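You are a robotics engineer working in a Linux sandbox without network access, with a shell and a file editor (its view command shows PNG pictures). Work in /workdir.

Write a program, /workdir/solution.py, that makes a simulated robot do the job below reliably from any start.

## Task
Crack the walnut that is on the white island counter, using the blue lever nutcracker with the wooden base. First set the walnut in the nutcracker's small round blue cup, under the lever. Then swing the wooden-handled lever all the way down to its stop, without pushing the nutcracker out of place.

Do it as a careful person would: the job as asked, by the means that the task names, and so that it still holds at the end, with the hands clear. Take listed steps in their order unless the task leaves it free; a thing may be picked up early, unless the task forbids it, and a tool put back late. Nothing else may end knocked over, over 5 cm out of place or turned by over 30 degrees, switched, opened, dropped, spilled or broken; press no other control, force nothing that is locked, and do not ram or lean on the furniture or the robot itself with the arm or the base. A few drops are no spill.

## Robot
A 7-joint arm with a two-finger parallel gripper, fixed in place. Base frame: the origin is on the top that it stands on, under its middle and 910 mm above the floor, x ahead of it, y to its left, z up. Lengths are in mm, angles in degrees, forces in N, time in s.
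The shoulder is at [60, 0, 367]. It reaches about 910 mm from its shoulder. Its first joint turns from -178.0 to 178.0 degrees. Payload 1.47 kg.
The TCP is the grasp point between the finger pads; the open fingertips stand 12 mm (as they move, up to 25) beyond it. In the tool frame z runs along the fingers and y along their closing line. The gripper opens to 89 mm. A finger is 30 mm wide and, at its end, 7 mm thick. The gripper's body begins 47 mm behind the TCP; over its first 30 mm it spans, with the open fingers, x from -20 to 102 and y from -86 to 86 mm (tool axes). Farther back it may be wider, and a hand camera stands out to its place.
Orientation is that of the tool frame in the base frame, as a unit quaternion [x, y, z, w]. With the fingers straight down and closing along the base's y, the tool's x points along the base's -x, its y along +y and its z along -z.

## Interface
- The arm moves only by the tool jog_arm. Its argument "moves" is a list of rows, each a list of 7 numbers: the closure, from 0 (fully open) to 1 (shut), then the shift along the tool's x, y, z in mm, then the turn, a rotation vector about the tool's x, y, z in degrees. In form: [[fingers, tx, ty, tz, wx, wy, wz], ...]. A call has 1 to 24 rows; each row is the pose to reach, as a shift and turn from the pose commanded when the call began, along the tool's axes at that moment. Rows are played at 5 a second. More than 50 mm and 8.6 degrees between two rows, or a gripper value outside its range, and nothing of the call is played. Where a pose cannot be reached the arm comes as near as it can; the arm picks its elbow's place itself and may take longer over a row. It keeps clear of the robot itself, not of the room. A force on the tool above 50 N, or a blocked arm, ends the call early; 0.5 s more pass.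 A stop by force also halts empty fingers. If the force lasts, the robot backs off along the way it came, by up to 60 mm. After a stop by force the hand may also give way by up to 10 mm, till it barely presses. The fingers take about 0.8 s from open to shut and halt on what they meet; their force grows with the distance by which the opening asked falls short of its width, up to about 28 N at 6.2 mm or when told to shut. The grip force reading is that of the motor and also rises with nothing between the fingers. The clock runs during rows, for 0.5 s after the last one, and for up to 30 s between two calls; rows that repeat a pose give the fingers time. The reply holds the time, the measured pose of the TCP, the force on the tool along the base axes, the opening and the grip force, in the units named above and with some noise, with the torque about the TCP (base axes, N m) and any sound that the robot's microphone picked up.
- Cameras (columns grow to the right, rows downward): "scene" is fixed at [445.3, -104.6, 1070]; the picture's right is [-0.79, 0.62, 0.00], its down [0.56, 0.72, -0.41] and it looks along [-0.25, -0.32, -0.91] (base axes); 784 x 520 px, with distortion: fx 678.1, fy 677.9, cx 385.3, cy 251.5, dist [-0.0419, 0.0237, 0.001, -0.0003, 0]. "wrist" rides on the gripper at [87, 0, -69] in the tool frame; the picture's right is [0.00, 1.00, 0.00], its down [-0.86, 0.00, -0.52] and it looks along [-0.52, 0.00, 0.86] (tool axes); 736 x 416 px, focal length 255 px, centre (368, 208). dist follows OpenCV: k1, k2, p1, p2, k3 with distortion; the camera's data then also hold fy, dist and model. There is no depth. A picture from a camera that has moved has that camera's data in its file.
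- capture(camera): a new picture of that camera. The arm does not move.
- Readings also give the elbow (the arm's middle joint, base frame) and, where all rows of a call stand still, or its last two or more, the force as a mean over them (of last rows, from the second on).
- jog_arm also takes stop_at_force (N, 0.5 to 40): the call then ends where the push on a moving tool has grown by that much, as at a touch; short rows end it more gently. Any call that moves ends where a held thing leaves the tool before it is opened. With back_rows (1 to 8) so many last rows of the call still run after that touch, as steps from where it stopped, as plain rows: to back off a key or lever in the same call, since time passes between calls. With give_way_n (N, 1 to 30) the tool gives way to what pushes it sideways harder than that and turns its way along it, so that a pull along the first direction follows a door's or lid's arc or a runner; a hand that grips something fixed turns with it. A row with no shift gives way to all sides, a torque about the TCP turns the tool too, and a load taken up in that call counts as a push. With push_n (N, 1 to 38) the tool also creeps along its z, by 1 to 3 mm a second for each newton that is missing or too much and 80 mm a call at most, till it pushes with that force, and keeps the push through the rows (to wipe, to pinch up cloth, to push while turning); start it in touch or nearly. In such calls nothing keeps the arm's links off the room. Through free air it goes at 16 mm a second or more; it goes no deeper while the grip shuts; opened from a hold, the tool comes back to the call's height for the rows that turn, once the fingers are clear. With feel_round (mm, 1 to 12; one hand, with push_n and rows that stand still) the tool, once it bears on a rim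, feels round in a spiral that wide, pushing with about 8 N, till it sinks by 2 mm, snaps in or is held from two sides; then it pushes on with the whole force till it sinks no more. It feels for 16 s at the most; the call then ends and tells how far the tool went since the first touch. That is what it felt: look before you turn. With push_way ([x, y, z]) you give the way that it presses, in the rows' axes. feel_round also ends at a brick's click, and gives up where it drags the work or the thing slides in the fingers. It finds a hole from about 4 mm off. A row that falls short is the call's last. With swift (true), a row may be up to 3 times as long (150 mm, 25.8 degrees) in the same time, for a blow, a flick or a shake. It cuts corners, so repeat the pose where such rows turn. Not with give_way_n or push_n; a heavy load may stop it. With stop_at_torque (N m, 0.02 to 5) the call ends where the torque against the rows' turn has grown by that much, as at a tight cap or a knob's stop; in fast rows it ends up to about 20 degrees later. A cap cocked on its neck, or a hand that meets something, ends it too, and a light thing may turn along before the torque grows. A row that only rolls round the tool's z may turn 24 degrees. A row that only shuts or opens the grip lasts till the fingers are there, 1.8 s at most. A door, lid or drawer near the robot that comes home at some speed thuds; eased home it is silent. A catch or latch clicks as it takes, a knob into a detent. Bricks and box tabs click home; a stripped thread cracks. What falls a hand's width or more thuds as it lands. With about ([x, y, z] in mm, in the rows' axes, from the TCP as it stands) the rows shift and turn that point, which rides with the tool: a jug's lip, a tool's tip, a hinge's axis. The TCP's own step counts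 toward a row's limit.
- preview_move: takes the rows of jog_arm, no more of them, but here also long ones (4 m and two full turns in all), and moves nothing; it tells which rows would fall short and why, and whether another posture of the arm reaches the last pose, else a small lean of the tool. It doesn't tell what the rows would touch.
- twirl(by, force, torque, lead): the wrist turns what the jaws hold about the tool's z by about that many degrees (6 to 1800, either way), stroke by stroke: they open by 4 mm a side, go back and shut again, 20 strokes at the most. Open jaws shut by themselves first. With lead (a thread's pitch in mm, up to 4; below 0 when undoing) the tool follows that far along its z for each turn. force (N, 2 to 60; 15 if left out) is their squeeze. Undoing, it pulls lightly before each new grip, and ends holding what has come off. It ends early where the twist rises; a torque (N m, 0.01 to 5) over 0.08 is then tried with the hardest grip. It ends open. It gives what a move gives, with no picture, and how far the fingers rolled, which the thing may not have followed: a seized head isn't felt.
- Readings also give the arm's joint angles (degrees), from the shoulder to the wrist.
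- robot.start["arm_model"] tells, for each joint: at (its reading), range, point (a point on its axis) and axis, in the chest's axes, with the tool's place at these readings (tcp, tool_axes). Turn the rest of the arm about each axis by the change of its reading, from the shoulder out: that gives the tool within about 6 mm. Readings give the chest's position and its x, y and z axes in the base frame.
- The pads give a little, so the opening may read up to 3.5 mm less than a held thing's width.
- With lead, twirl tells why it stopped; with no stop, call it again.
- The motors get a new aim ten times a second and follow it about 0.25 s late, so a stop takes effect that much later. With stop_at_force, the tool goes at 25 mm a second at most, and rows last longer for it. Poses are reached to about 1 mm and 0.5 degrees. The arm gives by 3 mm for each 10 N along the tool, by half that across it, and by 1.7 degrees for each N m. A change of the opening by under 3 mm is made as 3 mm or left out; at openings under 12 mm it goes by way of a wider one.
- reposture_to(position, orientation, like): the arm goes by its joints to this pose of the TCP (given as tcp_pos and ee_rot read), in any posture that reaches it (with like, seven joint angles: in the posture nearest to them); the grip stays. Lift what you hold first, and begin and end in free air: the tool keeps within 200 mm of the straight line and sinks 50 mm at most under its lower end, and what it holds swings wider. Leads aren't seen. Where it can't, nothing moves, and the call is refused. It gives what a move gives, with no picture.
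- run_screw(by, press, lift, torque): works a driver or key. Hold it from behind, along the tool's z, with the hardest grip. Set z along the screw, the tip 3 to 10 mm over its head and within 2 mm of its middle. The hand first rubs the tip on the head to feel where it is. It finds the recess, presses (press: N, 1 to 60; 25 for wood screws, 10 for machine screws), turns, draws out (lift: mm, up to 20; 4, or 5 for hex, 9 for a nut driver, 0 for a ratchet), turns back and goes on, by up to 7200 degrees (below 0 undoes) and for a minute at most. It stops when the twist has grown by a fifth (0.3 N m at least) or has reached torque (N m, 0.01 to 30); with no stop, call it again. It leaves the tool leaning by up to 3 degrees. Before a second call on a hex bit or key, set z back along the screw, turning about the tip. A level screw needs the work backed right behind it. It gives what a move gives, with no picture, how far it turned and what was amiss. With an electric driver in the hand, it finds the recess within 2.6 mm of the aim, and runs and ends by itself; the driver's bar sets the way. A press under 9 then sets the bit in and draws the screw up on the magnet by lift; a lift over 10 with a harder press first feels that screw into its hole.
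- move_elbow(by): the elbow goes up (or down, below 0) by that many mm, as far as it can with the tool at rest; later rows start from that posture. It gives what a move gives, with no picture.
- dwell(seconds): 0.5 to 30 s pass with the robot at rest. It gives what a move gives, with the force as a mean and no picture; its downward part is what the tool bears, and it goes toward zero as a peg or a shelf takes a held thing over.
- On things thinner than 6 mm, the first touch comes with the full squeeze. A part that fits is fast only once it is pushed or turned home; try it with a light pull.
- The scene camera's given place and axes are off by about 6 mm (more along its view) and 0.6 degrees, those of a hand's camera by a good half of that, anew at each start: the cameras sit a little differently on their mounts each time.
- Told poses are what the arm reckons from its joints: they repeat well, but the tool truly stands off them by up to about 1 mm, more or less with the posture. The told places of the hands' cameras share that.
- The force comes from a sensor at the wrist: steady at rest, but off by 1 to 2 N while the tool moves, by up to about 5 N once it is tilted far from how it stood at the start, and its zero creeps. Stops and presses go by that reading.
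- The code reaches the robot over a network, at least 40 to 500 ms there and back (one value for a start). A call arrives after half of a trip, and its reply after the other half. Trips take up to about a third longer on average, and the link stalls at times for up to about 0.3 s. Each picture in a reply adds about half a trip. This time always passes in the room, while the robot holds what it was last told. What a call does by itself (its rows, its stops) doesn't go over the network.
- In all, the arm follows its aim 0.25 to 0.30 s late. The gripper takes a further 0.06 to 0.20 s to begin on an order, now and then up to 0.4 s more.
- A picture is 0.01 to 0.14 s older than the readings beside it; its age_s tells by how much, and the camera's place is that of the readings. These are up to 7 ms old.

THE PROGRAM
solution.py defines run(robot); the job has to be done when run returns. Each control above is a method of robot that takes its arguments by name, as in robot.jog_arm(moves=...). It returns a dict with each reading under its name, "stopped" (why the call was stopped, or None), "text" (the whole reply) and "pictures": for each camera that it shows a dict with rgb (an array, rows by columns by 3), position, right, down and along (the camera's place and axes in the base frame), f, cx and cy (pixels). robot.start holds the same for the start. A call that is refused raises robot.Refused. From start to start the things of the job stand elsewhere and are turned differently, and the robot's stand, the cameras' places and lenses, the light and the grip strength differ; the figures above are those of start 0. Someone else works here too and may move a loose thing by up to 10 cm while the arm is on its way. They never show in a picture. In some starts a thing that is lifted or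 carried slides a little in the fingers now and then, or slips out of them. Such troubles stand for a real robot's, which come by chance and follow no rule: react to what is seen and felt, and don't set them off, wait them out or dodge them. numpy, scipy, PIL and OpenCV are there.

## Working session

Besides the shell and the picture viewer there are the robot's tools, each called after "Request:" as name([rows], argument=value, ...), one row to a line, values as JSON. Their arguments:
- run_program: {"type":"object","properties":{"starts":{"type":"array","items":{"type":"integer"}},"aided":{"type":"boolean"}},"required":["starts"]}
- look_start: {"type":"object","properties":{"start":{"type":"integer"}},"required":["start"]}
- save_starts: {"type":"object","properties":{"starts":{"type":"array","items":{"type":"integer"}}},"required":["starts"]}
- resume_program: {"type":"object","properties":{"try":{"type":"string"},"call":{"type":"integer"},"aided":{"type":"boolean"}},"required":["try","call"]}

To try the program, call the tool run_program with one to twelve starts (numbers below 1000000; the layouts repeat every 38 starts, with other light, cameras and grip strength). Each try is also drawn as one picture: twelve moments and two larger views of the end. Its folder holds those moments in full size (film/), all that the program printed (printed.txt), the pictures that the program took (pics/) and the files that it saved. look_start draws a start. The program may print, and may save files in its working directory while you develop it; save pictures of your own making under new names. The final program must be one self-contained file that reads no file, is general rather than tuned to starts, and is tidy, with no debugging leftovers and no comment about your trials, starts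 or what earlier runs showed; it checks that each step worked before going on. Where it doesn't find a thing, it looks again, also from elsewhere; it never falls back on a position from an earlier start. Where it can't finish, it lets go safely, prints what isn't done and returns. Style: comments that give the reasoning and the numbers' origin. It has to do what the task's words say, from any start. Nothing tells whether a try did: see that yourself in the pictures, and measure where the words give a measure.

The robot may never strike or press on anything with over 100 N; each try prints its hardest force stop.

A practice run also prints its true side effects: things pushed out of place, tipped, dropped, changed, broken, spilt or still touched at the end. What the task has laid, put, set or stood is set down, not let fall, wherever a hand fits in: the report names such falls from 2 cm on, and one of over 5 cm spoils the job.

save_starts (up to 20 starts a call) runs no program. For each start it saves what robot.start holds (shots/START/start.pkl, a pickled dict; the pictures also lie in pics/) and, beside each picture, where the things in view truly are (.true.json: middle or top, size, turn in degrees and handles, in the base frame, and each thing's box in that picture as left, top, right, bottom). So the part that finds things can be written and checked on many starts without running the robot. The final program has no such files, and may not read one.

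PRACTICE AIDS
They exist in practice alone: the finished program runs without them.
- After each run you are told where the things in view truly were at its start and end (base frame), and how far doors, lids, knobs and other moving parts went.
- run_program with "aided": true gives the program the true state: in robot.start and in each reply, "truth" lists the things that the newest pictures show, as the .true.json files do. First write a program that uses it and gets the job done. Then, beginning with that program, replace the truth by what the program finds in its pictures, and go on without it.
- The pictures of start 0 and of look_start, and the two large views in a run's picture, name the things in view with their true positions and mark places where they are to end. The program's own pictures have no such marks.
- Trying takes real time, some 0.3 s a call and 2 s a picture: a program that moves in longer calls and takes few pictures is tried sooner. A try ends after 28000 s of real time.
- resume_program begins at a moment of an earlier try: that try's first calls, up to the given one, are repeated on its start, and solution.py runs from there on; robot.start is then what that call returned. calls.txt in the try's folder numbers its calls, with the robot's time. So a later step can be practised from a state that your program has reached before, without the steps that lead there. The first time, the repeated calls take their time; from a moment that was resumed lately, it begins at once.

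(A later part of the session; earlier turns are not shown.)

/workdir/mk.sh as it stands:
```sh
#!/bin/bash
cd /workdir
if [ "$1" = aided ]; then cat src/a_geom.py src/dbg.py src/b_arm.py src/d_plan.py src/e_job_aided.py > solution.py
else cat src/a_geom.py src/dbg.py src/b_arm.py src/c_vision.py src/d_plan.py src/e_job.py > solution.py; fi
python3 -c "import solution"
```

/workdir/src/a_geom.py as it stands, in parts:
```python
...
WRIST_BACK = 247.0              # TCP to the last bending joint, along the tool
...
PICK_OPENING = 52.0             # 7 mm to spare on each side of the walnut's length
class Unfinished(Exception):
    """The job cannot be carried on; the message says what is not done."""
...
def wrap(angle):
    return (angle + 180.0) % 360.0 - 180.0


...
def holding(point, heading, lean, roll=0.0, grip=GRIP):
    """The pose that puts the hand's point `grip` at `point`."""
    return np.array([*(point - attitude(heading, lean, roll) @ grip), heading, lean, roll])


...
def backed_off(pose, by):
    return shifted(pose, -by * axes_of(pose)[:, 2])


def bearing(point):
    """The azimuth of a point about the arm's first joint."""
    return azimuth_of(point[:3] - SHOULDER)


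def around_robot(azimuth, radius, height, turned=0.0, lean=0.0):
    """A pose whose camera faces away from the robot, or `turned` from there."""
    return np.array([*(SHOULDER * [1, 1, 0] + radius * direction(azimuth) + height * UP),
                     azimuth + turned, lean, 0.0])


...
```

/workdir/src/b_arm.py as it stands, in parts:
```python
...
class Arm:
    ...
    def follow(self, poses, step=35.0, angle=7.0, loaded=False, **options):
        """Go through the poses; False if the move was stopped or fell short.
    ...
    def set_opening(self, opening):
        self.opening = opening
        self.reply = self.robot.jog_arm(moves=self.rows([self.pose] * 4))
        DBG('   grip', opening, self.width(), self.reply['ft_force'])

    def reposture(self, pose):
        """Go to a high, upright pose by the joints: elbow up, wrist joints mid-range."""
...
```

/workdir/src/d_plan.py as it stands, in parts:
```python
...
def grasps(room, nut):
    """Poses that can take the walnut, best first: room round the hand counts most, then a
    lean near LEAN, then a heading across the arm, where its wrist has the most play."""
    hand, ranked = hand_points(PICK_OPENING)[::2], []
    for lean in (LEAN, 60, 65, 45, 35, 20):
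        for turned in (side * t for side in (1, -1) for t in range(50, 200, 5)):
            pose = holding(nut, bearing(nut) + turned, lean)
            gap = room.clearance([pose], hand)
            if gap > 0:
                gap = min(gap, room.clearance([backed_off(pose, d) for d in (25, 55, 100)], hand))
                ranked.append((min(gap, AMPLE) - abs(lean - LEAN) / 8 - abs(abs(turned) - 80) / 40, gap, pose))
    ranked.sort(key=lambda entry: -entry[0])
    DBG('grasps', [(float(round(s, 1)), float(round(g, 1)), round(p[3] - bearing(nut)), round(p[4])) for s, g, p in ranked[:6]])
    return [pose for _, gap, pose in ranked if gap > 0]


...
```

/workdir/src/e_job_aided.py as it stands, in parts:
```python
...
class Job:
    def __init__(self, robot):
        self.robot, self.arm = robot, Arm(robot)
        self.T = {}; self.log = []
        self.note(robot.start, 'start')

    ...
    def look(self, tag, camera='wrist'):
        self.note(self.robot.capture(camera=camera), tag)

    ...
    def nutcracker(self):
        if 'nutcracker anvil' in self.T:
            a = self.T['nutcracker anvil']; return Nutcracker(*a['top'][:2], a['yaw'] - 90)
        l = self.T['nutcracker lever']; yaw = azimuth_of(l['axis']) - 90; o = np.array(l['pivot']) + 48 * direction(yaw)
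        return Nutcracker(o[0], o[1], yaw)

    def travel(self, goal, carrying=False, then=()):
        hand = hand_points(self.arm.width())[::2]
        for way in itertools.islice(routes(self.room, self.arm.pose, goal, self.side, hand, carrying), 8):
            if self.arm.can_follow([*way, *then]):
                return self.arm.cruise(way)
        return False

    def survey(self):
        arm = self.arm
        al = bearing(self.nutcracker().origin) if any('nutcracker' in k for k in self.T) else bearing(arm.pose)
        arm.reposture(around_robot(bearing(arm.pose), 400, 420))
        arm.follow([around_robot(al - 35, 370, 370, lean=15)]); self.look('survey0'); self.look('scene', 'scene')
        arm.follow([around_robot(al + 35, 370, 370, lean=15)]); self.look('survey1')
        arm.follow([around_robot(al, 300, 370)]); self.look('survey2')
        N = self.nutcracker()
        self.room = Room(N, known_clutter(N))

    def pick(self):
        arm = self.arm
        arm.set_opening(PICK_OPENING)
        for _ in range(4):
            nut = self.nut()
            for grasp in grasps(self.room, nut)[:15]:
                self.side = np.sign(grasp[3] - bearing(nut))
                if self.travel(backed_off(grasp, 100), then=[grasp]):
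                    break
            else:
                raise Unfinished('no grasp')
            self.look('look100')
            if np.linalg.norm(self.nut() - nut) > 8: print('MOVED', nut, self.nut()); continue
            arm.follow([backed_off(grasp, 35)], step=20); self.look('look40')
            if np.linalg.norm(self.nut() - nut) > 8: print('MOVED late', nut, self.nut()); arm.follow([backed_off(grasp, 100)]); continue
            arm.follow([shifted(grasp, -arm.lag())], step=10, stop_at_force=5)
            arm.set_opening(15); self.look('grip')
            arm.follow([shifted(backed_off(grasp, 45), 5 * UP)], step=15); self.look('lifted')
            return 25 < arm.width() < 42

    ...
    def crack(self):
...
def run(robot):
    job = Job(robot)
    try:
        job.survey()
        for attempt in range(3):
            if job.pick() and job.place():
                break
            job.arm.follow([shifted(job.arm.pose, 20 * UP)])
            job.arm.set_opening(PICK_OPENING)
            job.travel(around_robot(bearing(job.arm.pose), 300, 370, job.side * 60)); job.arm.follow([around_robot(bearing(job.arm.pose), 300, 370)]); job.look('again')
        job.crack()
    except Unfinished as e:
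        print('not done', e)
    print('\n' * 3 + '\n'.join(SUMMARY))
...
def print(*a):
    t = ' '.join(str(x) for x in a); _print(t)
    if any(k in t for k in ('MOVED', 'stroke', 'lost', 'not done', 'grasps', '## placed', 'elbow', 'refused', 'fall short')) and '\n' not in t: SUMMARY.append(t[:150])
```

View /tmp/sheet.png

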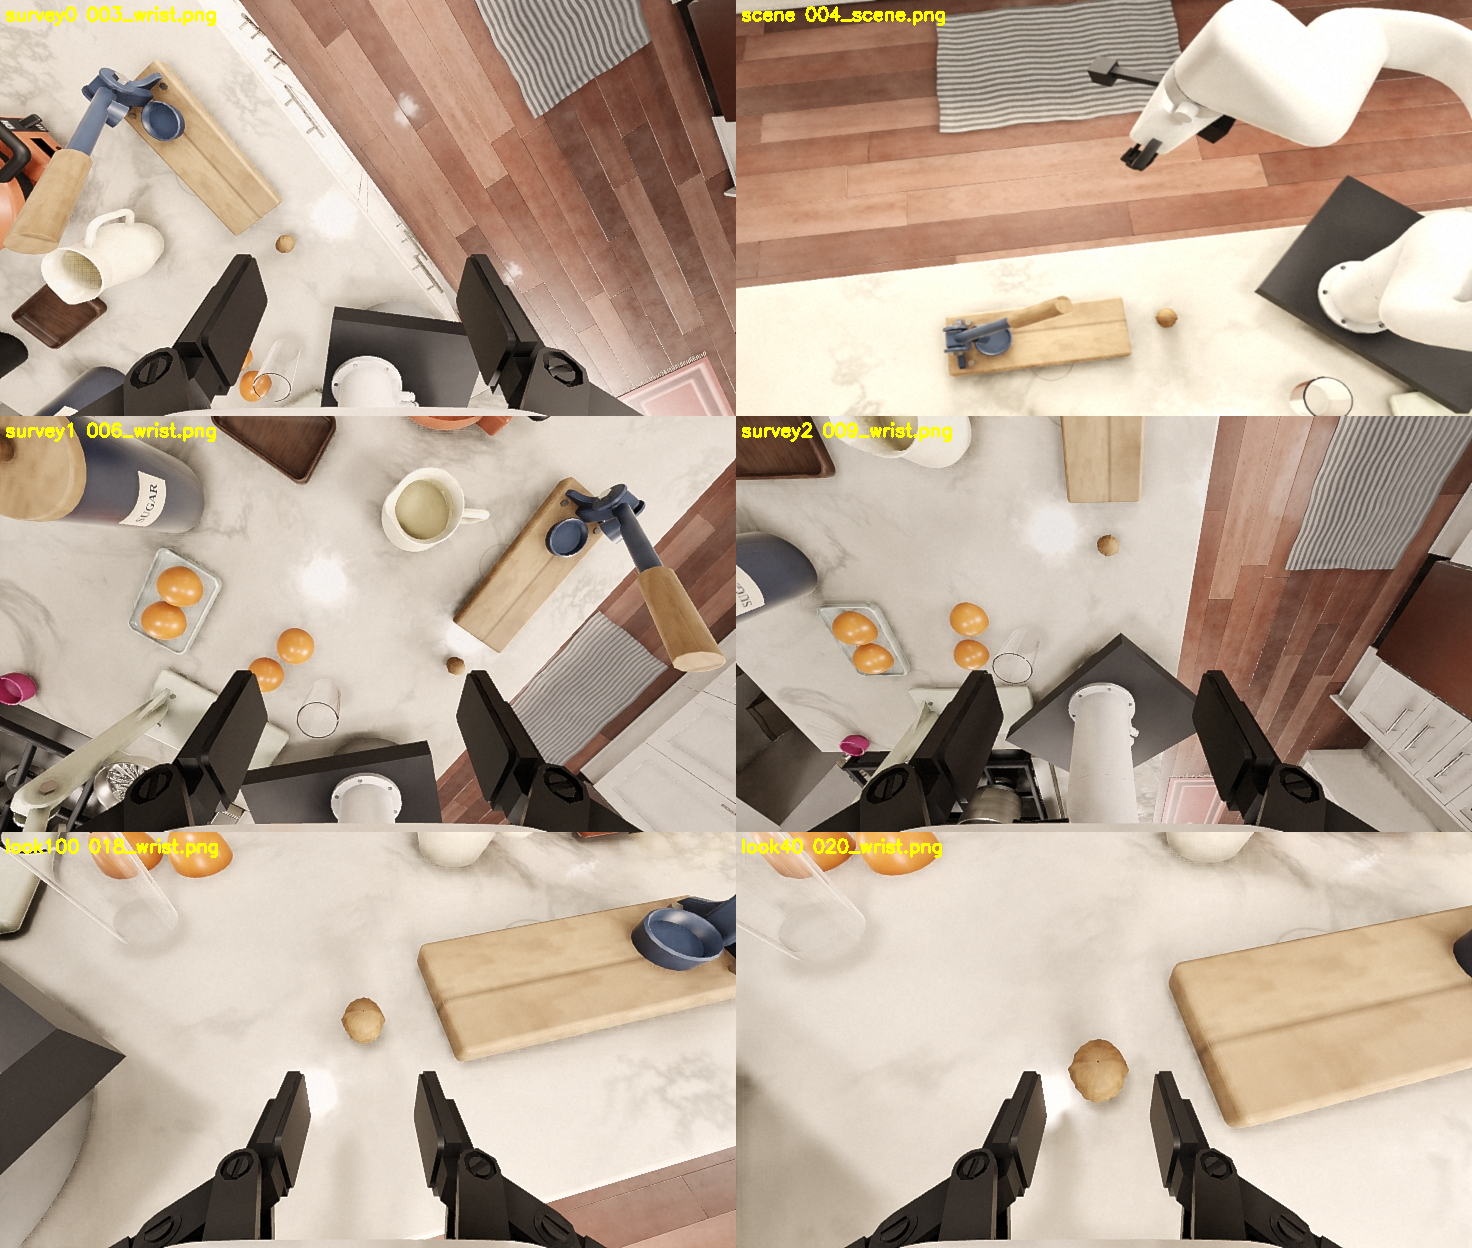

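```bash
cd /workdir; python3 - <<'EOF'
import re
s=open('src/e_job_aided.py').read()
old=s[s.index("        arm.follow([around_robot(al - 35"):s.index("        N = self.nutcracker()\n        self.room")]
new='''        for i, (a, r, z, lean) in enumerate(((-40, 370, 370, 15), (-15, 430, 400, 15), (15, 430, 400, 15), (40, 370, 370, 15), (25, 260, 370, 10), (-20, 260, 370, 10))):
            arm.follow([around_robot(al + a, r, z, lean=lean)]); self.look('survey%d' % i)
            if i == 0: self.look('scene', 'scene')
'''
s=s.replace(old,new)
old=s[s.index("    def pick(self):"):s.index("            self.look('look100')")]
new='''    def withdraw(self):
        arm = self.arm
        if self.side:
            if not self.travel(around_robot(bearing(arm.pose), 300, 370, self.side * 60)):
                print('not done: no way up')
            arm.follow([around_robot(bearing(arm.pose), 300, 370)])
            arm.reposture(arm.pose)
            self.side = 0

    def approach(self, nut):
        options = grasps(self.room, nut)[:15]
        for again in (False, True):
            for grasp in options:
                side = np.sign(grasp[3] - bearing(nut))
                if self.side not in (0, side): continue
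                before, self.side = self.side, side
                if self.travel(backed_off(grasp, 100), then=[grasp]):
                    return grasp
                self.side = before
            self.withdraw()
        raise Unfinished('no grasp')

    def pick(self):
        arm = self.arm
        arm.set_opening(PICK_OPENING)
        for _ in range(4):
            nut = self.nut()
            grasp = self.approach(nut)
'''
s=s.replace(old,new)
s=s.replace("self.T = {}; self.log = []","self.T = {}; self.log = []; self.side = 0")
old=s[s.index("            job.travel(around_robot(bearing(job.arm.pose), 300, 370, job.side * 60))"):s.index("        job.crack()")]
s=s.replace(old,"            job.withdraw(); job.look('again')\n")
open('src/e_job_aided.py','w').write(s)
s=open('src/d_plan.py').read()
s=s.replace("""range(50, 200, 5)):
            pose = holding(nut, bearing(nut) + turned, lean)
""","""range(50, 245, 5)):
            pose = holding(nut, bearing(nut) + turned, lean)
            if abs(turned + wrap(bearing(nut) - bearing(backed_off(pose, WRIST_BACK)))) > 205:
                continue        # beyond the last joint's range
""")
open('src/d_plan.py','w').write(s)
EOF
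./mk.sh aided
```

```text
(no output)
```

Request:
run_program(starts=[16,1,2,3,6,7,8,9,11,12,13,14], aided=true)

```text
start 16: the program ran to its end; ended at 152 s after 105 calls; force stops 0; side effects: none; picture: runs/015_start16/film.png
truly, at the start (base frame, mm): walnut middle [160.0, -21.0, 15.0], turned -79.0 degrees; nutcracker anvil top [446.0, -403.0, 32.0], turned -135.0 degrees; nutcracker lever middle [406.0, -364.0, 204.0], turned to -0.0 degrees (shut 0.0, open 55.0)
truly, at the end (base frame, mm): nutcracker anvil top [446.0, -403.0, 32.0], turned -135.0 degrees; nutcracker lever middle [406.0, -364.0, 204.0], turned to -0.0 degrees (shut 0.0, open 55.0); nutcracker middle [398.0, -355.0, 51.0], turned -135.0 degrees; batter jug middle [518.0, -188.0, 63.0], turned -105.0 degrees; waffle iron switch middle [661.0, -371.0, 27.0], turned to -0.0 degrees (shut 0.0, open 44.0)
truly, parts that move: nutcracker lever turns from 0 (shut) to 55 (open) degrees: -0 at the start, -0 to 55 on the way, -0 at the end; waffle iron lid turns from 0 (shut) to 102 (open) degrees: -0 at the start, -0 to -0 on the way, -0 at the end; citrus press lever turns from 0 (shut) to 55 (open) degrees: -0 at the start, -0 to -0 on the way, -0 at the end; cookie mold drawer slides from 0 (shut) to 316 (open) mm: 0 at the start, 0 to 0 on the way, 0 at the end; napkin drawer slides from 0 (shut) to 316 (open) mm: 0 at the start, 0 to 0 on the way, 0 at the end; waffle iron switch turns from 0 (shut) to 44 (open) degrees: -0 at the start, -0 to -0 on the way, -0 at the end
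, -64] E -16 [-0.2, 0.2, 1.8] 0.0  
   at [ 312.5 -271.4  103.1] [-1.1 -0.8  0.5] [-45.   0. -90.] [69, -22, -123, 147, -44, 27, -61] E -18 [-0.4, -0.2, 1.7] 0.0  thud
   at [ 312.7 -271.5   98.4] [-1.2 -0.6  6.1] [-45.   0. -90.] [71, -23, -125, 147, -45, 27, -59] E -16 [-6.5, 4.6, 21.4] 0.0  
stroke 1 -6.5 -5.028978342428255 [-6.5, 4.6, 21.4]
## pressed 137.4 W [66622.0, -38006.0, -100899.0] 11.0 45 True A [446.0, -403.0, 32.0] -135.0 lever 55.0
   at [ 408.6 -367.2  316.6] [-1.5 -0.1 -0.5] [-45. -30. -90.] [102, -47, -124, 67, -29, 112, -72] E -30 [-0.1, -1.2, 1.0] 0.0  
## up 141.6 W [66622.0, -38006.0, -100899.0] 11.0 45 True A [446.0, -403.0, 32.0] -135.0 lever -0.0
  route [[410.0, -367.0, 317.0, -45.0, -30.0, -90.0], [272.0, -266.0, 370.0, 29.0, 0.0, 0.0], [285.0, -354.0, 247.0, -10.0, 20.0, 0.0]]
   preview every row is in reach
   at [ 374.4 -341.7  330. ] [-1.2  0.1 -0.3] [-27. -22. -68.] [88, -29, -118, 93, -26, 97, -68] E -20 [0.2, -0.9, 0.7] 0.0  
   at [ 339.4 -316.3  343.9] [-1.6  0.2  0.4] [ -8. -15. -45.] [64, 1, -108, 113, -8, 79, -78] E 0 [-0.3, -0.5, 0.3] 0.0  
   at [ 304.9 -290.7  356.4] [-1.6  0.5 -0.4] [ 10.  -8. -22.] [73, 27, -128, 127, 14, 74, -96] E -21 [-0.1, -0.4, 0.4] 0.0  
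   at [ 270.6 -265.7  369. ] [-1.4  0.1 -1. ] [29.  0.  0.] [78, 37, -140, 135, 23, 77, -102] E -28 [0.3, -0.4, -0.6] 0.0  
   at [ 281.7 -341.   264. ] [-1.1  0.2 -0.5] [-4. 17.  0.] [69, 18, -133, 143, 39, 48, -87] E -8 [-0.2, 0.7, -0.9] 0.0  
   at [ 283.  -354.   246.3] [-1.6 -0.3 -0.7] [-10.  20.   0.] [68, 14, -131, 144, 43, 41, -85] E -5 [0.0, 0.8, -1.3] 0.0  
## after 152.2 W [66622.0, -38006.0, -100899.0] 11.0 45 True A [446.0, -403.0, 32.0] -135.0 lever -0.0



grasps [(10.2, 13.1, 145, 65), (8.4, 13.1, -215, 65), (7.8, 10.5, 140, 65), (7.3, 10.3, 150, 65), (6.7, 8.9, 145, 60), (6.4, 8.8, 150, 60)]
## lost 44.6 W [327.0, -263.0, 58.0] 73.0 9 True A [446.0, -403.0, 32.0] -135.0 lever -0.0
grasps [(20.0, 30.4, 80, 55), (19.9, 30.4, 75, 55), (19.9, 30.4, 85, 55), (19.8, 30.4, 70, 55), (19.8, 30.4, 90, 55), (19.6, 30.4, 65, 55)]
   elbow 54 [-0.4 -0.9  0.3] [-43.5, -36.9, -17.1, 166.1, 12.1, 34.4, -58.2] [-48.9, 82.1, 630.9] None 66.4
   elbow 43 [-1.1 -2.3  0.5] [80.9, -28.4, -165.3, 130.6, 44.7, 62.7, -155.0] [43.9, -184.1, 601.0] None 70.8
## placed 94.7 W [452.0, -403.0, 48.0] 11.0 45 True A [446.0, -403.0, 32.0] -135.0 lever -0.0
stroke 0 -1.209090909090909 1.0484493703214066 [-9.3, 7.1, 36.1]
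stroke 1 -6.5 -5.028978342428255 [-6.5, 4.6, 21.4]

start 1: the program ran to its end; ended at 138 s after 77 calls; force stops 0; side effects: none; picture: runs/015_start1/film.png
truly, at the start (base frame, mm): walnut middle [212.0, -308.0, 15.0], turned 178.0 degrees; nutcracker anvil top [446.0, -403.0, 32.0], turned -135.0 degrees; nutcracker lever middle [406.0, -364.0, 204.0], turned to -0.0 degrees (shut 0.0, open 55.0)
truly, at the end (base frame, mm): nutcracker anvil top [446.0, -403.0, 32.0], turned -135.0 degrees; nutcracker lever middle [406.0, -364.0, 204.0], turned to -0.0 degrees (shut 0.0, open 55.0); nutcracker middle [398.0, -355.0, 51.0], turned -135.0 degrees; batter jug middle [518.0, -188.0, 63.0], turned -105.0 degrees; waffle iron switch middle [661.0, -371.0, 27.0], turned to -0.0 degrees (shut 0.0, open 44.0)
truly, parts that move: nutcracker lever turns from 0 (shut) to 55 (open) degrees: -0 at the start, -0 to 55 on the way, -0 at the end; waffle iron lid turns from 0 (shut) to 102 (open) degrees: -0 at the start, -0 to -0 on the way, -0 at the end; citrus press lever turns from 0 (shut) to 55 (open) degrees: -0 at the start, -0 to -0 on the way, -0 at the end; napkin drawer slides from 0 (shut) to 316 (open) mm: 0 at the start, 0 to 0 on the way, 0 at the end; waffle iron switch turns from 0 (shut) to 44 (open) degrees: -0 at the start, -0 to -0 on the way, -0 at the end
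1] [-45.  -3. -90.] [-73, 6, 26, 146, -5, 32, -88] E 0 [-0.1, -0.7, 1.3] 0.0  
   at [ 315.1 -270.4  128. ] [0.6 1.1 0.8] [-45.  -1. -90.] [-73, 7, 25, 148, -7, 27, -86] E 0 [0.1, 0.1, 1.3] 0.0  
   at [ 313.9 -269.4  115.5] [0.3 1.2 0.6] [-45.   0. -90.] [-72, 9, 24, 149, -10, 23, -84] E -1 [-0.4, 0.2, 1.7] 0.0  
   at [ 314.2 -269.6  103.7] [0.6 1.  1.1] [-45.   0. -90.] [-74, 12, 25, 149, -14, 21, -82] E -1 [0.0, 0.4, 1.6] 0.0  thud
   at [ 314.1 -269.5   98.7] [0.2 1.4 6.4] [-45.   0. -90.] [-74, 13, 24, 149, -15, 20, -80] E 1 [-4.4, 5.1, 18.4] 0.0  
stroke 1 -6.5 -4.955556258885227 [-4.4, 5.1, 18.4]
## pressed 120.5 W [66625.0, -38016.0, -100895.0] 125.0 0 True A [446.0, -403.0, 32.0] -135.0 lever 55.0
   at [ 410.4 -366.1  317.2] [0.3 1.  0.1] [-45. -30. -90.] [-63, 39, 28, 67, -13, 108, -82] E -7 [-0.4, 0.0, -0.6] 0.0  
## up 124.8 W [66625.0, -38016.0, -100895.0] 125.0 0 True A [446.0, -403.0, 32.0] -135.0 lever -0.0
  route [[410.0, -367.0, 317.0, -45.0, -30.0, -90.0], [272.0, -266.0, 370.0, 29.0, 0.0, 0.0], [285.0, -354.0, 247.0, -10.0, 20.0, 0.0]]
   preview every row is in reach
   at [ 375.3 -340.8  330.3] [-0.3  1.  -0. ] [-27. -22. -68.] [-68, 19, 28, 93, -13, 93, -78] E -3 [0.0, 0.4, -0.7] 0.0  
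   at [ 341.1 -315.3  343.5] [ 0.1  1.2 -0. ] [ -8. -15. -45.] [-71, 0, 27, 112, -9, 80, -77] E 0 [0.2, 0.2, -0.5] 0.0  
   at [ 307.5 -289.9  357.3] [1.  1.3 0.5] [ 10.  -8. -22.] [-71, -16, 23, 127, 0, 72, -82] E -2 [0.2, 0.4, -0.5] 0.0  
   at [ 272.5 -264.5  370.3] [0.5 1.3 0.3] [29.  0.  0.] [-72, -28, 17, 135, 9, 72, -88] E -4 [0.5, 0.1, -0.4] 0.0  
   at [ 283.3 -340.   265.1] [0.5 1.2 0.6] [-4. 17.  0.] [-75, -13, 12, 144, 26, 42, -76] E -1 [0.5, 0.1, -0.2] 0.0  
   at [ 284.9 -352.2  247.6] [0.3 1.5 0.6] [-10.  20.   0.] [-74, -10, 11, 146, 31, 36, -77] E 0 [0.1, 0.2, 0.4] 0.0  
## after 137.5 W [66625.0, -38016.0, -100895.0] 125.0 0 True A [446.0, -403.0, 32.0] -135.0 lever -0.0



grasps [(20.0, 23.0, 80, 55), (20.0, 20.2, -80, 55), (19.9, 23.0, 75, 55), (19.9, 23.0, 85, 55), (19.9, 21.6, -85, 55), (19.8, 23.0, 70, 55)]
   elbow 60 [0.  0.5 0.1] [-52.5, -59.7, -35.1, 170.9, -16.4, 48.0, -40.7] [-105.2, 164.9, 552.0] None 28.8
   elbow 106 [0.1 0.2 0.3] [-34.1, -8.5, -64.5, 155.2, 41.7, 49.7, -140.2] [15.9, -26.9, 659.8] None 33.1
## placed 67.0 W [450.0, -403.0, 47.0] 125.0 0 True A [446.0, -403.0, 32.0] -135.0 lever -0.0
stroke 0 -5.136363636363637 -1.9752670552023577 [-9.9, 10.6, 35.9]
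stroke 1 -6.5 -4.955556258885227 [-4.4, 5.1, 18.4]

start 2: the program ran to its end; ended at 118 s after 77 calls; force stops 0; side effects: none; picture: runs/015_start2/film.png
truly, at the start (base frame, mm): walnut middle [120.0, -211.0, 15.0], turned -93.0 degrees; nutcracker anvil top [446.0, -403.0, 32.0], turned -135.0 degrees; nutcracker lever middle [406.0, -364.0, 204.0], turned to -0.0 degrees (shut 0.0, open 55.0); canister lid middle [636.0, 212.0, 202.0], turned -45.0 degrees; batter jug middle [518.0, -188.0, 63.0], turned -105.0 degrees; orange half middle [343.0, 81.0, 18.0], turned -45.0 degrees; small tumbler middle [233.0, 50.0, 45.0], turned -45.0 degrees
truly, at the end (base frame, mm): nutcracker anvil top [446.0, -403.0, 32.0], turned -135.0 degrees; nutcracker lever middle [406.0, -364.0, 204.0], turned to -0.0 degrees (shut 0.0, open 55.0); nutcracker middle [398.0, -355.0, 51.0], turned -135.0 degrees; batter jug middle [518.0, -188.0, 63.0], turned -105.0 degrees; waffle iron switch middle [661.0, -371.0, 27.0], turned to -0.0 degrees (shut 0.0, open 44.0)
truly, parts that move: nutcracker lever turns from 0 (shut) to 55 (open) degrees: -0 at the start, -0 to 55 on the way, -0 at the end; waffle iron lid turns from 0 (shut) to 102 (open) degrees: -0 at the start, -0 to -0 on the way, -0 at the end; citrus press lever turns from 0 (shut) to 55 (open) degrees: -0 at the start, -0 to -0 on the way, -0 at the end; napkin drawer slides from 0 (shut) to 316 (open) mm: 0 at the start, 0 to 0 on the way, 0 at the end; waffle iron switch turns from 0 (shut) to 44 (open) degrees: -0 at the start, -0 to -0 on the way, -0 at the end
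6] E -1 [-0.4, 0.2, 2.4] 0.0  
   at [ 313.9 -271.3  127.6] [-0.6  0.2  0.4] [-45.  -1. -90.] [-89, 8, 40, 148, -12, 27, -84] E -1 [-0.2, 0.4, 2.3] 0.0  
   at [ 312.8 -270.6  115.3] [-0.8  0.   0.4] [-45.   0. -90.] [-87, 10, 38, 149, -16, 23, -80] E -2 [0.0, 0.7, 2.1] 0.0  
   at [ 312.6 -270.7  103. ] [-1.  -0.1  0.4] [-45.   0. -90.] [-85, 13, 35, 149, -21, 21, -77] E -3 [-0.1, 0.8, 2.7] 0.0  thud
   at [ 312.6 -270.6   98.3] [-1.3  0.3  6. ] [-45.   0. -90.] [-84, 14, 33, 149, -23, 21, -75] E -1 [-5.1, 5.3, 20.9] 0.0  
stroke 1 -6.5 -5.053454204284261 [-5.1, 5.3, 20.9]
## pressed 102.5 W [66625.0, -38016.0, -100895.0] -143.0 0 True A [446.0, -403.0, 32.0] -135.0 lever 55.0
   at [ 408.4 -366.7  316.9] [-1.7  0.4 -0.2] [-45. -30. -90.] [-69, 41, 38, 68, -18, 109, -79] E -11 [-0.2, 0.1, 0.4] 0.0  
## up 106.6 W [66625.0, -38016.0, -100895.0] -143.0 0 True A [446.0, -403.0, 32.0] -135.0 lever -0.0
  route [[410.0, -367.0, 317.0, -45.0, -30.0, -90.0], [272.0, -266.0, 370.0, 29.0, 0.0, 0.0], [285.0, -354.0, 247.0, -10.0, 20.0, 0.0]]
   preview every row is in reach
   at [ 374.7 -341.6  331.1] [-0.9  0.2  0.8] [-27. -22. -68.] [-77, 20, 39, 93, -17, 93, -75] E -5 [-0.3, -0.1, 1.1] 0.0  
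   at [ 339.5 -316.6  343.5] [-1.5 -0.1 -0. ] [ -8. -15. -45.] [-82, 0, 39, 113, -9, 80, -78] E 0 [-0.5, 0.1, 0.3] 0.0  
   at [ 304.7 -291.2  356.9] [-1.8 -0.   0.1] [ 10.  -8. -22.] [-85, -19, 34, 127, 4, 72, -87] E -5 [-0.7, -0.1, 0.5] 0.0  
   at [ 270.7 -265.5  370.4] [-1.3  0.3  0.4] [29.  0.  0.] [-82, -30, 25, 135, 13, 73, -92] E -9 [-0.4, 0.2, 0.4] 0.0  
   at [ 281.2 -341.1  264.3] [-1.6  0.1 -0.2] [-4. 17.  0.] [-87, -14, 24, 144, 30, 44, -80] E -2 [-0.6, 0.6, 0.4] 0.0  
   at [ 283.3 -353.7  247.2] [-1.3  0.   0.2] [-10.  20.   0.] [-87, -10, 23, 145, 34, 38, -80] E -1 [-0.2, 0.4, 0.6] 0.0  
## after 117.5 W [66625.0, -38016.0, -100895.0] -143.0 0 True A [446.0, -403.0, 32.0] -135.0 lever -0.0



grasps [(19.8, 22.4, 90, 55), (19.6, 23.0, 95, 55), (19.5, 23.0, 100, 55), (19.5, 23.0, -100, 55), (19.4, 23.0, 105, 55), (19.4, 23.0, -105, 55)]
   elbow 107 [ 1.3  0.1 -0.4] [-51.7, -62.6, -40.5, 170.2, -23.5, 50.2, -35.4] [-116.0, 168.8, 537.0] None 26.4
   elbow 139 [1.1 0.2 0.3] [-67.1, -11.5, -41.1, 158.8, 38.1, 51.3, -139.2] [20.9, 5.1, 662.0] None 30.4
## placed 56.8 W [451.0, -404.0, 47.0] -143.0 0 True A [446.0, -403.0, 32.0] -135.0 lever -0.0
stroke 0 -4.954545454545455 -2.1948432118858965 [-9.5, 10.0, 36.8]
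stroke 1 -6.5 -5.053454204284261 [-5.1, 5.3, 20.9]

start 3: the program ran to its end; ended at 107 s after 78 calls; force stops 0; side effects: none; picture: runs/015_start3/film.png
truly, at the start (base frame, mm): walnut middle [93.0, -196.0, 15.0], turned -85.0 degrees; nutcracker anvil top [446.0, -403.0, 32.0], turned -135.0 degrees; nutcracker lever middle [406.0, -364.0, 204.0], turned to -0.0 degrees (shut 0.0, open 55.0)
truly, at the end (base frame, mm): nutcracker anvil top [446.0, -403.0, 32.0], turned -135.0 degrees; nutcracker lever middle [406.0, -364.0, 204.0], turned to -0.0 degrees (shut 0.0, open 55.0); nutcracker middle [398.0, -355.0, 51.0], turned -135.0 degrees; batter jug middle [518.0, -188.0, 63.0], turned -105.0 degrees; waffle iron switch middle [661.0, -371.0, 27.0], turned to -0.0 degrees (shut 0.0, open 44.0)
truly, parts that move: nutcracker lever turns from 0 (shut) to 55 (open) degrees: -0 at the start, -0 to 55 on the way, -0 at the end; waffle iron lid turns from 0 (shut) to 102 (open) degrees: -0 at the start, -0 to -0 on the way, -0 at the end; citrus press lever turns from 0 (shut) to 55 (open) degrees: -0 at the start, -0 to -0 on the way, -0 at the end; cookie mold drawer slides from 0 (shut) to 316 (open) mm: 0 at the start, 0 to 0 on the way, 0 at the end; napkin drawer slides from 0 (shut) to 316 (open) mm: 0 at the start, 0 to 0 on the way, 0 at the end; ramekin drawer slides from 0 (shut) to 316 (open) mm: 0 at the start, 0 to 0 on the way, 0 at the end; waffle iron switch turns from 0 (shut) to 44 (open) degrees: -0 at the start, -0 to -0 on the way, -0 at the end
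-9 [0.2, -0.8, 1.8] 0.0  
   at [ 313.9 -270.   115.9] [0.3 0.6 1. ] [-45.   0. -90.] [70, -17, -122, 148, -33, 27, -67] E -11 [-0.4, 0.1, 1.7] 0.0  
   at [ 313.8 -270.2  103.9] [0.2 0.4 1.3] [-45.   0. -90.] [74, -19, -127, 148, -38, 26, -64] E -12 [-0.3, 0.0, 2.0] 0.0  thud
   at [ 313.9 -270.2   98.5] [0.  0.7 6.2] [-45.   0. -90.] [76, -20, -129, 147, -40, 25, -62] E -11 [-5.7, 4.6, 21.8] 0.0  
stroke 1 -6.5 -5.004503400622333 [-5.7, 4.6, 21.8]
## pressed 93.1 W [66625.0, -38016.0, -100895.0] -152.0 0 True A [446.0, -403.0, 32.0] -135.0 lever 55.0
   at [ 409.  -367.5  316.8] [-1.1 -0.4 -0.3] [-45. -30. -90.] [103, -46, -127, 67, -27, 112, -72] E -27 [-0.1, -0.3, -0.3] 0.0  
## up 97.1 W [66625.0, -38016.0, -100895.0] -152.0 0 True A [446.0, -403.0, 32.0] -135.0 lever -0.0
  route [[410.0, -367.0, 317.0, -45.0, -30.0, -90.0], [272.0, -266.0, 370.0, 29.0, 0.0, 0.0], [285.0, -354.0, 247.0, -10.0, 20.0, 0.0]]
   preview every row is in reach
   at [ 374.7 -342.4  330.5] [-0.9 -0.6  0.2] [-27. -22. -68.] [90, -28, -122, 92, -24, 97, -69] E -18 [-0.2, -0.1, 0.0] 0.0  
   at [ 340.1 -317.   344.1] [-0.9 -0.5  0.6] [ -8. -15. -45.] [71, -1, -114, 112, -9, 80, -77] E 0 [-0.2, -0.2, 0.0] 0.0  
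   at [ 306.3 -291.4  357.8] [-0.2 -0.2  1. ] [ 10.  -8. -22.] [75, 25, -130, 126, 13, 74, -94] E -17 [-0.1, -0.1, -0.2] 0.0  
   at [ 271.7 -265.9  370.5] [-0.3 -0.1  0.5] [29.  0.  0.] [80, 36, -142, 134, 22, 76, -101] E -25 [0.2, -0.1, 0.0] 0.0  
   at [ 281.9 -340.8  264.8] [-0.9  0.4  0.3] [-4. 17.  0.] [71, 17, -136, 143, 38, 48, -85] E -7 [0.3, -0.5, 0.3] 0.0  
   at [ 284.3 -353.4  247.2] [-0.3  0.3  0.2] [-10.  20.   0.] [70, 13, -134, 144, 42, 41, -84] E -4 [0.2, -0.1, 0.1] 0.0  
## after 107.0 W [66625.0, -38016.0, -100895.0] -152.0 0 True A [446.0, -403.0, 32.0] -135.0 lever -0.0



grasps [(19.2, 23.0, 110, 55), (19.1, 23.0, 115, 55), (19.0, 23.0, 120, 55), (18.9, 23.0, 125, 55), (18.8, 23.0, 130, 55), (18.8, 20.8, 105, 60)]
   elbow 76 [-0.3  0.4  0.5] [-53.3, -62.5, -44.8, 170.7, -24.8, 48.8, -41.0] [-115.0, 172.0, 536.2] None 20.7
   elbow 149 [-0.7 -0.3  0.4] [-29.3, -9.7, -84.9, 154.3, 32.0, 54.1, -145.5] [-5.1, -24.0, 657.0] None 24.2
   elbow 119 [-0.9 -1.   0.5] [66.4, -31.0, -166.3, 149.7, 81.2, 54.9, -170.9] [-7.0, -183.1, 592.0] None 36.7
## placed 50.3 W [449.0, -403.0, 47.0] -152.0 0 True A [446.0, -403.0, 32.0] -135.0 lever -0.0
stroke 0 -4.554545454545455 -1.999662913771743 [-10.6, 9.0, 39.3]
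stroke 1 -6.5 -5.004503400622333 [-5.7, 4.6, 21.8]

start 6: the program ran to its end; ended at 120 s after 84 calls; force stops 0; side effects: none; picture: runs/015_start6/film.png
truly, at the start (base frame, mm): walnut middle [155.0, -276.0, 15.0], turned 43.0 degrees; nutcracker anvil top [481.0, -438.0, 32.0], turned -135.0 degrees; nutcracker lever middle [442.0, -399.0, 204.0], turned to -0.0 degrees (shut 0.0, open 55.0)
truly, at the end (base frame, mm): nutcracker anvil top [481.0, -438.0, 32.0], turned -135.0 degrees; nutcracker lever middle [442.0, -399.0, 204.0], turned to -0.0 degrees (shut 0.0, open 55.0); nutcracker middle [433.0, -391.0, 51.0], turned -135.0 degrees; batter jug middle [554.0, -224.0, 63.0], turned -105.0 degrees; waffle iron switch middle [697.0, -406.0, 27.0], turned to -0.0 degrees (shut 0.0, open 44.0)
truly, parts that move: nutcracker lever turns from 0 (shut) to 55 (open) degrees: -0 at the start, -0 to 55 on the way, -0 at the end; citrus press lever turns from 0 (shut) to 55 (open) degrees: -0 at the start, -0 to -0 on the way, -0 at the end; cookie mold drawer slides from 0 (shut) to 316 (open) mm: 0 at the start, 0 to 0 on the way, 0 at the end; napkin drawer slides from 0 (shut) to 316 (open) mm: 0 at the start, 0 to 0 on the way, 0 at the end; waffle iron switch turns from 0 (shut) to 44 (open) degrees: -0 at the start, -0 to -0 on the way, -0 at the end; waffle iron lid turns from 0 (shut) to 102 (open) degrees: -0 at the start, -0 to -0 on the way, -0 at the end
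5  1.1] [-45.   0. -90.] [-82, 18, 34, 139, -22, 28, -76] E -5 [0.2, -0.4, 1.9] 0.0  
   at [ 347.6 -304.8  103.9] [-1.   0.8  1.3] [-45.   0. -90.] [-83, 20, 34, 139, -26, 26, -72] E -6 [-0.2, -0.4, 2.2] 0.0  thud
   at [ 348.1 -304.9   98.9] [-0.8  1.   6.6] [-45.   0. -90.] [-82, 21, 32, 138, -27, 26, -72] E -4 [-4.6, 4.1, 17.5] 0.0  
stroke 1 -6.5 -4.906612742537127 [-4.6, 4.1, 17.5]
## pressed 104.5 W [66660.0, -38051.0, -100895.0] -27.0 0 True A [481.0, -438.0, 32.0] -135.0 lever 55.0
   at [ 444.  -401.9  317.8] [-1.1  0.2  0.7] [-45. -30. -90.] [-55, 58, 30, 34, -22, 122, -83] E 1 [-0.1, -0.1, 0.3] 0.0  
## up 108.8 W [66660.0, -38051.0, -100895.0] -27.0 0 True A [481.0, -438.0, 32.0] -135.0 lever -0.0
  route [[445.0, -402.0, 317.0, -45.0, -30.0, -90.0], [336.0, -199.0, 370.0, 44.0, 0.0, 0.0], [320.0, -389.0, 247.0, -10.0, 20.0, 0.0]]
   preview every row is in reach
   at [ 418.7 -355.2  329.2] [-1.2  0.  -0.1] [-24. -23. -69.] [-69, 31, 38, 80, -21, 99, -75] E -9 [-0.4, -0.5, 0.3] 0.0  
   at [ 393.9 -307.9  341.6] [-0.7  0.5  0.1] [ -4. -16. -48.] [-75, 9, 40, 104, -14, 83, -76] E -1 [0.5, -0.4, -0.2] 0.0  
   at [ 368.3 -261.3  354.4] [-1.1  0.2  0.7] [ 17.  -9. -28.] [-80, -12, 40, 122, 0, 73, -85] E -3 [0.4, -0.4, 0.1] 0.0  
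   at [ 343.4 -214.1  366.7] [-0.7  0.5  0.8] [37. -2. -7.] [-74, -28, 32, 132, 13, 72, -93] E -11 [0.1, -0.3, 0.2] 0.0  
   at [ 327.4 -283.2  315.3] [-1.2  0.1 -0. ] [20.  9.  0.] [-80, -19, 27, 136, 20, 60, -84] E -3 [0.3, -0.5, 0.0] 0.0  
   at [ 318.  -388.5  246.8] [-1.6  0.2 -0.2] [-10.  20.   0.] [-84, -1, 23, 136, 29, 35, -73] E 0 [0.3, 0.1, 0.3] 0.0  
## after 119.9 W [66660.0, -38051.0, -100895.0] -27.0 0 True A [481.0, -438.0, 32.0] -135.0 lever -0.0



grasps [(20.0, 23.0, 80, 55), (20.0, 23.0, -80, 55), (19.9, 23.0, 75, 55), (19.9, 23.0, 85, 55), (19.9, 23.0, -75, 55), (19.9, 23.0, -85, 55)]
   elbow 64 [-0.9  0.7  0.3] [-52.4, -61.7, -38.5, 170.4, -20.8, 49.8, -37.7] [-111.0, 168.9, 542.1] None 21.6
   elbow 127 [-0.9  0.1  0.7] [-47.7, -10.6, -58.1, 157.3, 39.0, 49.5, -139.4] [8.9, -9.9, 659.9] None 25.3
MOVED late [ 155. -276.   15.] [ 185. -193.   15.]
grasps [(19.8, 23.0, 90, 55), (19.8, 20.9, -90, 55), (19.6, 23.0, 95, 55), (19.6, 23.0, -95, 55), (19.5, 23.0, 100, 55), (19.5, 23.0, -100, 55)]
## placed 57.6 W [487.0, -433.0, 47.0] -27.0 0 True A [481.0, -438.0, 32.0] -135.0 lever -0.0
stroke 0 -5.154545454545454 -1.7801127106782981 [-10.0, 9.3, 35.9]
stroke 1 -6.5 -4.906612742537127 [-4.6, 4.1, 17.5]

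start 7: the program ran to its end; ended at 116 s after 77 calls; force stops 0; side effects: none; picture: runs/015_start7/film.png
truly, at the start (base frame, mm): walnut middle [163.0, -277.0, 15.0], turned -18.0 degrees; nutcracker anvil top [445.0, -403.0, 32.0], turned -135.0 degrees; nutcracker lever middle [406.0, -364.0, 204.0], turned to -0.0 degrees (shut 0.0, open 55.0)
truly, at the end (base frame, mm): nutcracker anvil top [445.0, -403.0, 32.0], turned -135.0 degrees; nutcracker lever middle [406.0, -364.0, 204.0], turned to -0.0 degrees (shut 0.0, open 55.0); nutcracker middle [398.0, -355.0, 51.0], turned -135.0 degrees; batter jug middle [518.0, -188.0, 63.0], turned -105.0 degrees; napkin drawer middle [401.0, -320.0, -145.0], slid to 0.0 (shut 0.0, open 316.0); waffle iron switch middle [661.0, -371.0, 27.0], turned to -0.0 degrees (shut 0.0, open 44.0)
truly, parts that move: nutcracker lever turns from 0 (shut) to 55 (open) degrees: -0 at the start, -0 to 55 on the way, -0 at the end; waffle iron lid turns from 0 (shut) to 102 (open) degrees: -0 at the start, -0 to -0 on the way, -0 at the end; citrus press lever turns from 0 (shut) to 55 (open) degrees: -0 at the start, -0 to -0 on the way, -0 at the end; napkin drawer slides from 0 (shut) to 316 (open) mm: 0 at the start, 0 to 0 on the way, 0 at the end; cookie mold drawer slides from 0 (shut) to 316 (open) mm: 0 at the start, 0 to 0 on the way, 0 at the end; waffle iron switch turns from 0 (shut) to 44 (open) degrees: -0 at the start, -0 to -0 on the way, -0 at the end
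8, 32, -86] E -1 [-0.5, 0.7, 1.2] 0.0  
   at [ 312.7 -271.3  127.3] [-0.8  0.2  0.1] [-45.  -1. -90.] [-89, 8, 40, 148, -12, 27, -84] E -2 [0.1, 0.2, 1.1] 0.0  
   at [ 312.8 -270.6  115.3] [0.2 0.  0.4] [-45.   0. -90.] [-87, 10, 38, 149, -17, 23, -80] E -2 [0.1, -0.6, 1.6] 0.0  
   at [ 311.7 -270.1  103.3] [-0.9  0.5  0.7] [-45.   0. -90.] [-85, 13, 35, 149, -21, 22, -77] E -3 [0.3, 0.5, 1.8] 0.0  thud
   at [ 312.  -270.4   98.4] [-0.9  0.5  6.1] [-45.   0. -90.] [-84, 14, 34, 149, -23, 21, -75] E -1 [-5.3, 7.2, 21.1] 0.0  
stroke 1 -6.5 -5.028978342428255 [-5.3, 7.2, 21.1]
## pressed 100.5 W [66609.0, -38042.0, -100895.0] -64.0 0 True A [445.0, -403.0, 32.0] -135.0 lever 55.0
   at [ 408.2 -366.6  317.1] [-0.9  0.5  0. ] [-45. -30. -90.] [-69, 40, 37, 68, -18, 108, -79] E -11 [-0.3, 0.4, -0.1] 0.0  
## up 104.7 W [66609.0, -38042.0, -100895.0] -64.0 0 True A [445.0, -403.0, 32.0] -135.0 lever -0.0
  route [[409.0, -367.0, 317.0, -45.0, -30.0, -90.0], [272.0, -266.0, 370.0, 28.0, 0.0, 0.0], [284.0, -354.0, 247.0, -10.0, 20.0, 0.0]]
   preview every row is in reach
   at [ 374.1 -341.2  329.9] [-0.6  0.7 -0.4] [-27. -22. -68.] [-76, 20, 39, 93, -17, 93, -76] E -5 [0.3, 0.5, -0.5] 0.0  
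   at [ 338.7 -316.7  343.2] [-1.6 -0.  -0.3] [ -8. -15. -45.] [-82, 0, 38, 113, -9, 79, -78] E 0 [0.4, 0.5, -0.1] 0.0  
   at [ 305.3 -290.9  356.1] [-0.6  0.5 -0.7] [ 10.  -8. -22.] [-85, -19, 34, 127, 4, 72, -86] E -6 [0.5, 0.5, -0.3] 0.0  
   at [ 270.9 -265.9  369.5] [-0.6  0.3 -0.5] [28.  0.  0.] [-82, -30, 25, 135, 13, 73, -92] E -9 [0.1, 0.5, -0.2] 0.0  
   at [ 280.8 -341.1  264.8] [-1.1  0.1  0.3] [-5. 17.  0.] [-87, -14, 24, 144, 30, 44, -80] E -2 [0.1, 0.6, -0.2] 0.0  
   at [ 283.5 -353.4  246.6] [-0.1  0.3 -0.4] [-10.  20.   0.] [-86, -10, 23, 145, 35, 37, -80] E -1 [0.1, 0.6, -0.4] 0.0  
## after 115.4 W [66609.0, -38042.0, -100895.0] -64.0 0 True A [445.0, -403.0, 32.0] -135.0 lever -0.0



grasps [(20.0, 23.0, 80, 55), (20.0, 23.0, -80, 55), (19.9, 23.0, 75, 55), (19.9, 23.0, 85, 55), (19.9, 23.0, -75, 55), (19.9, 23.0, -85, 55)]
   elbow 62 [ 0.  -0.5  0.4] [-49.6, -62.8, -41.1, 170.0, -24.0, 50.3, -35.2] [-122.9, 162.0, 536.0] None 24.8
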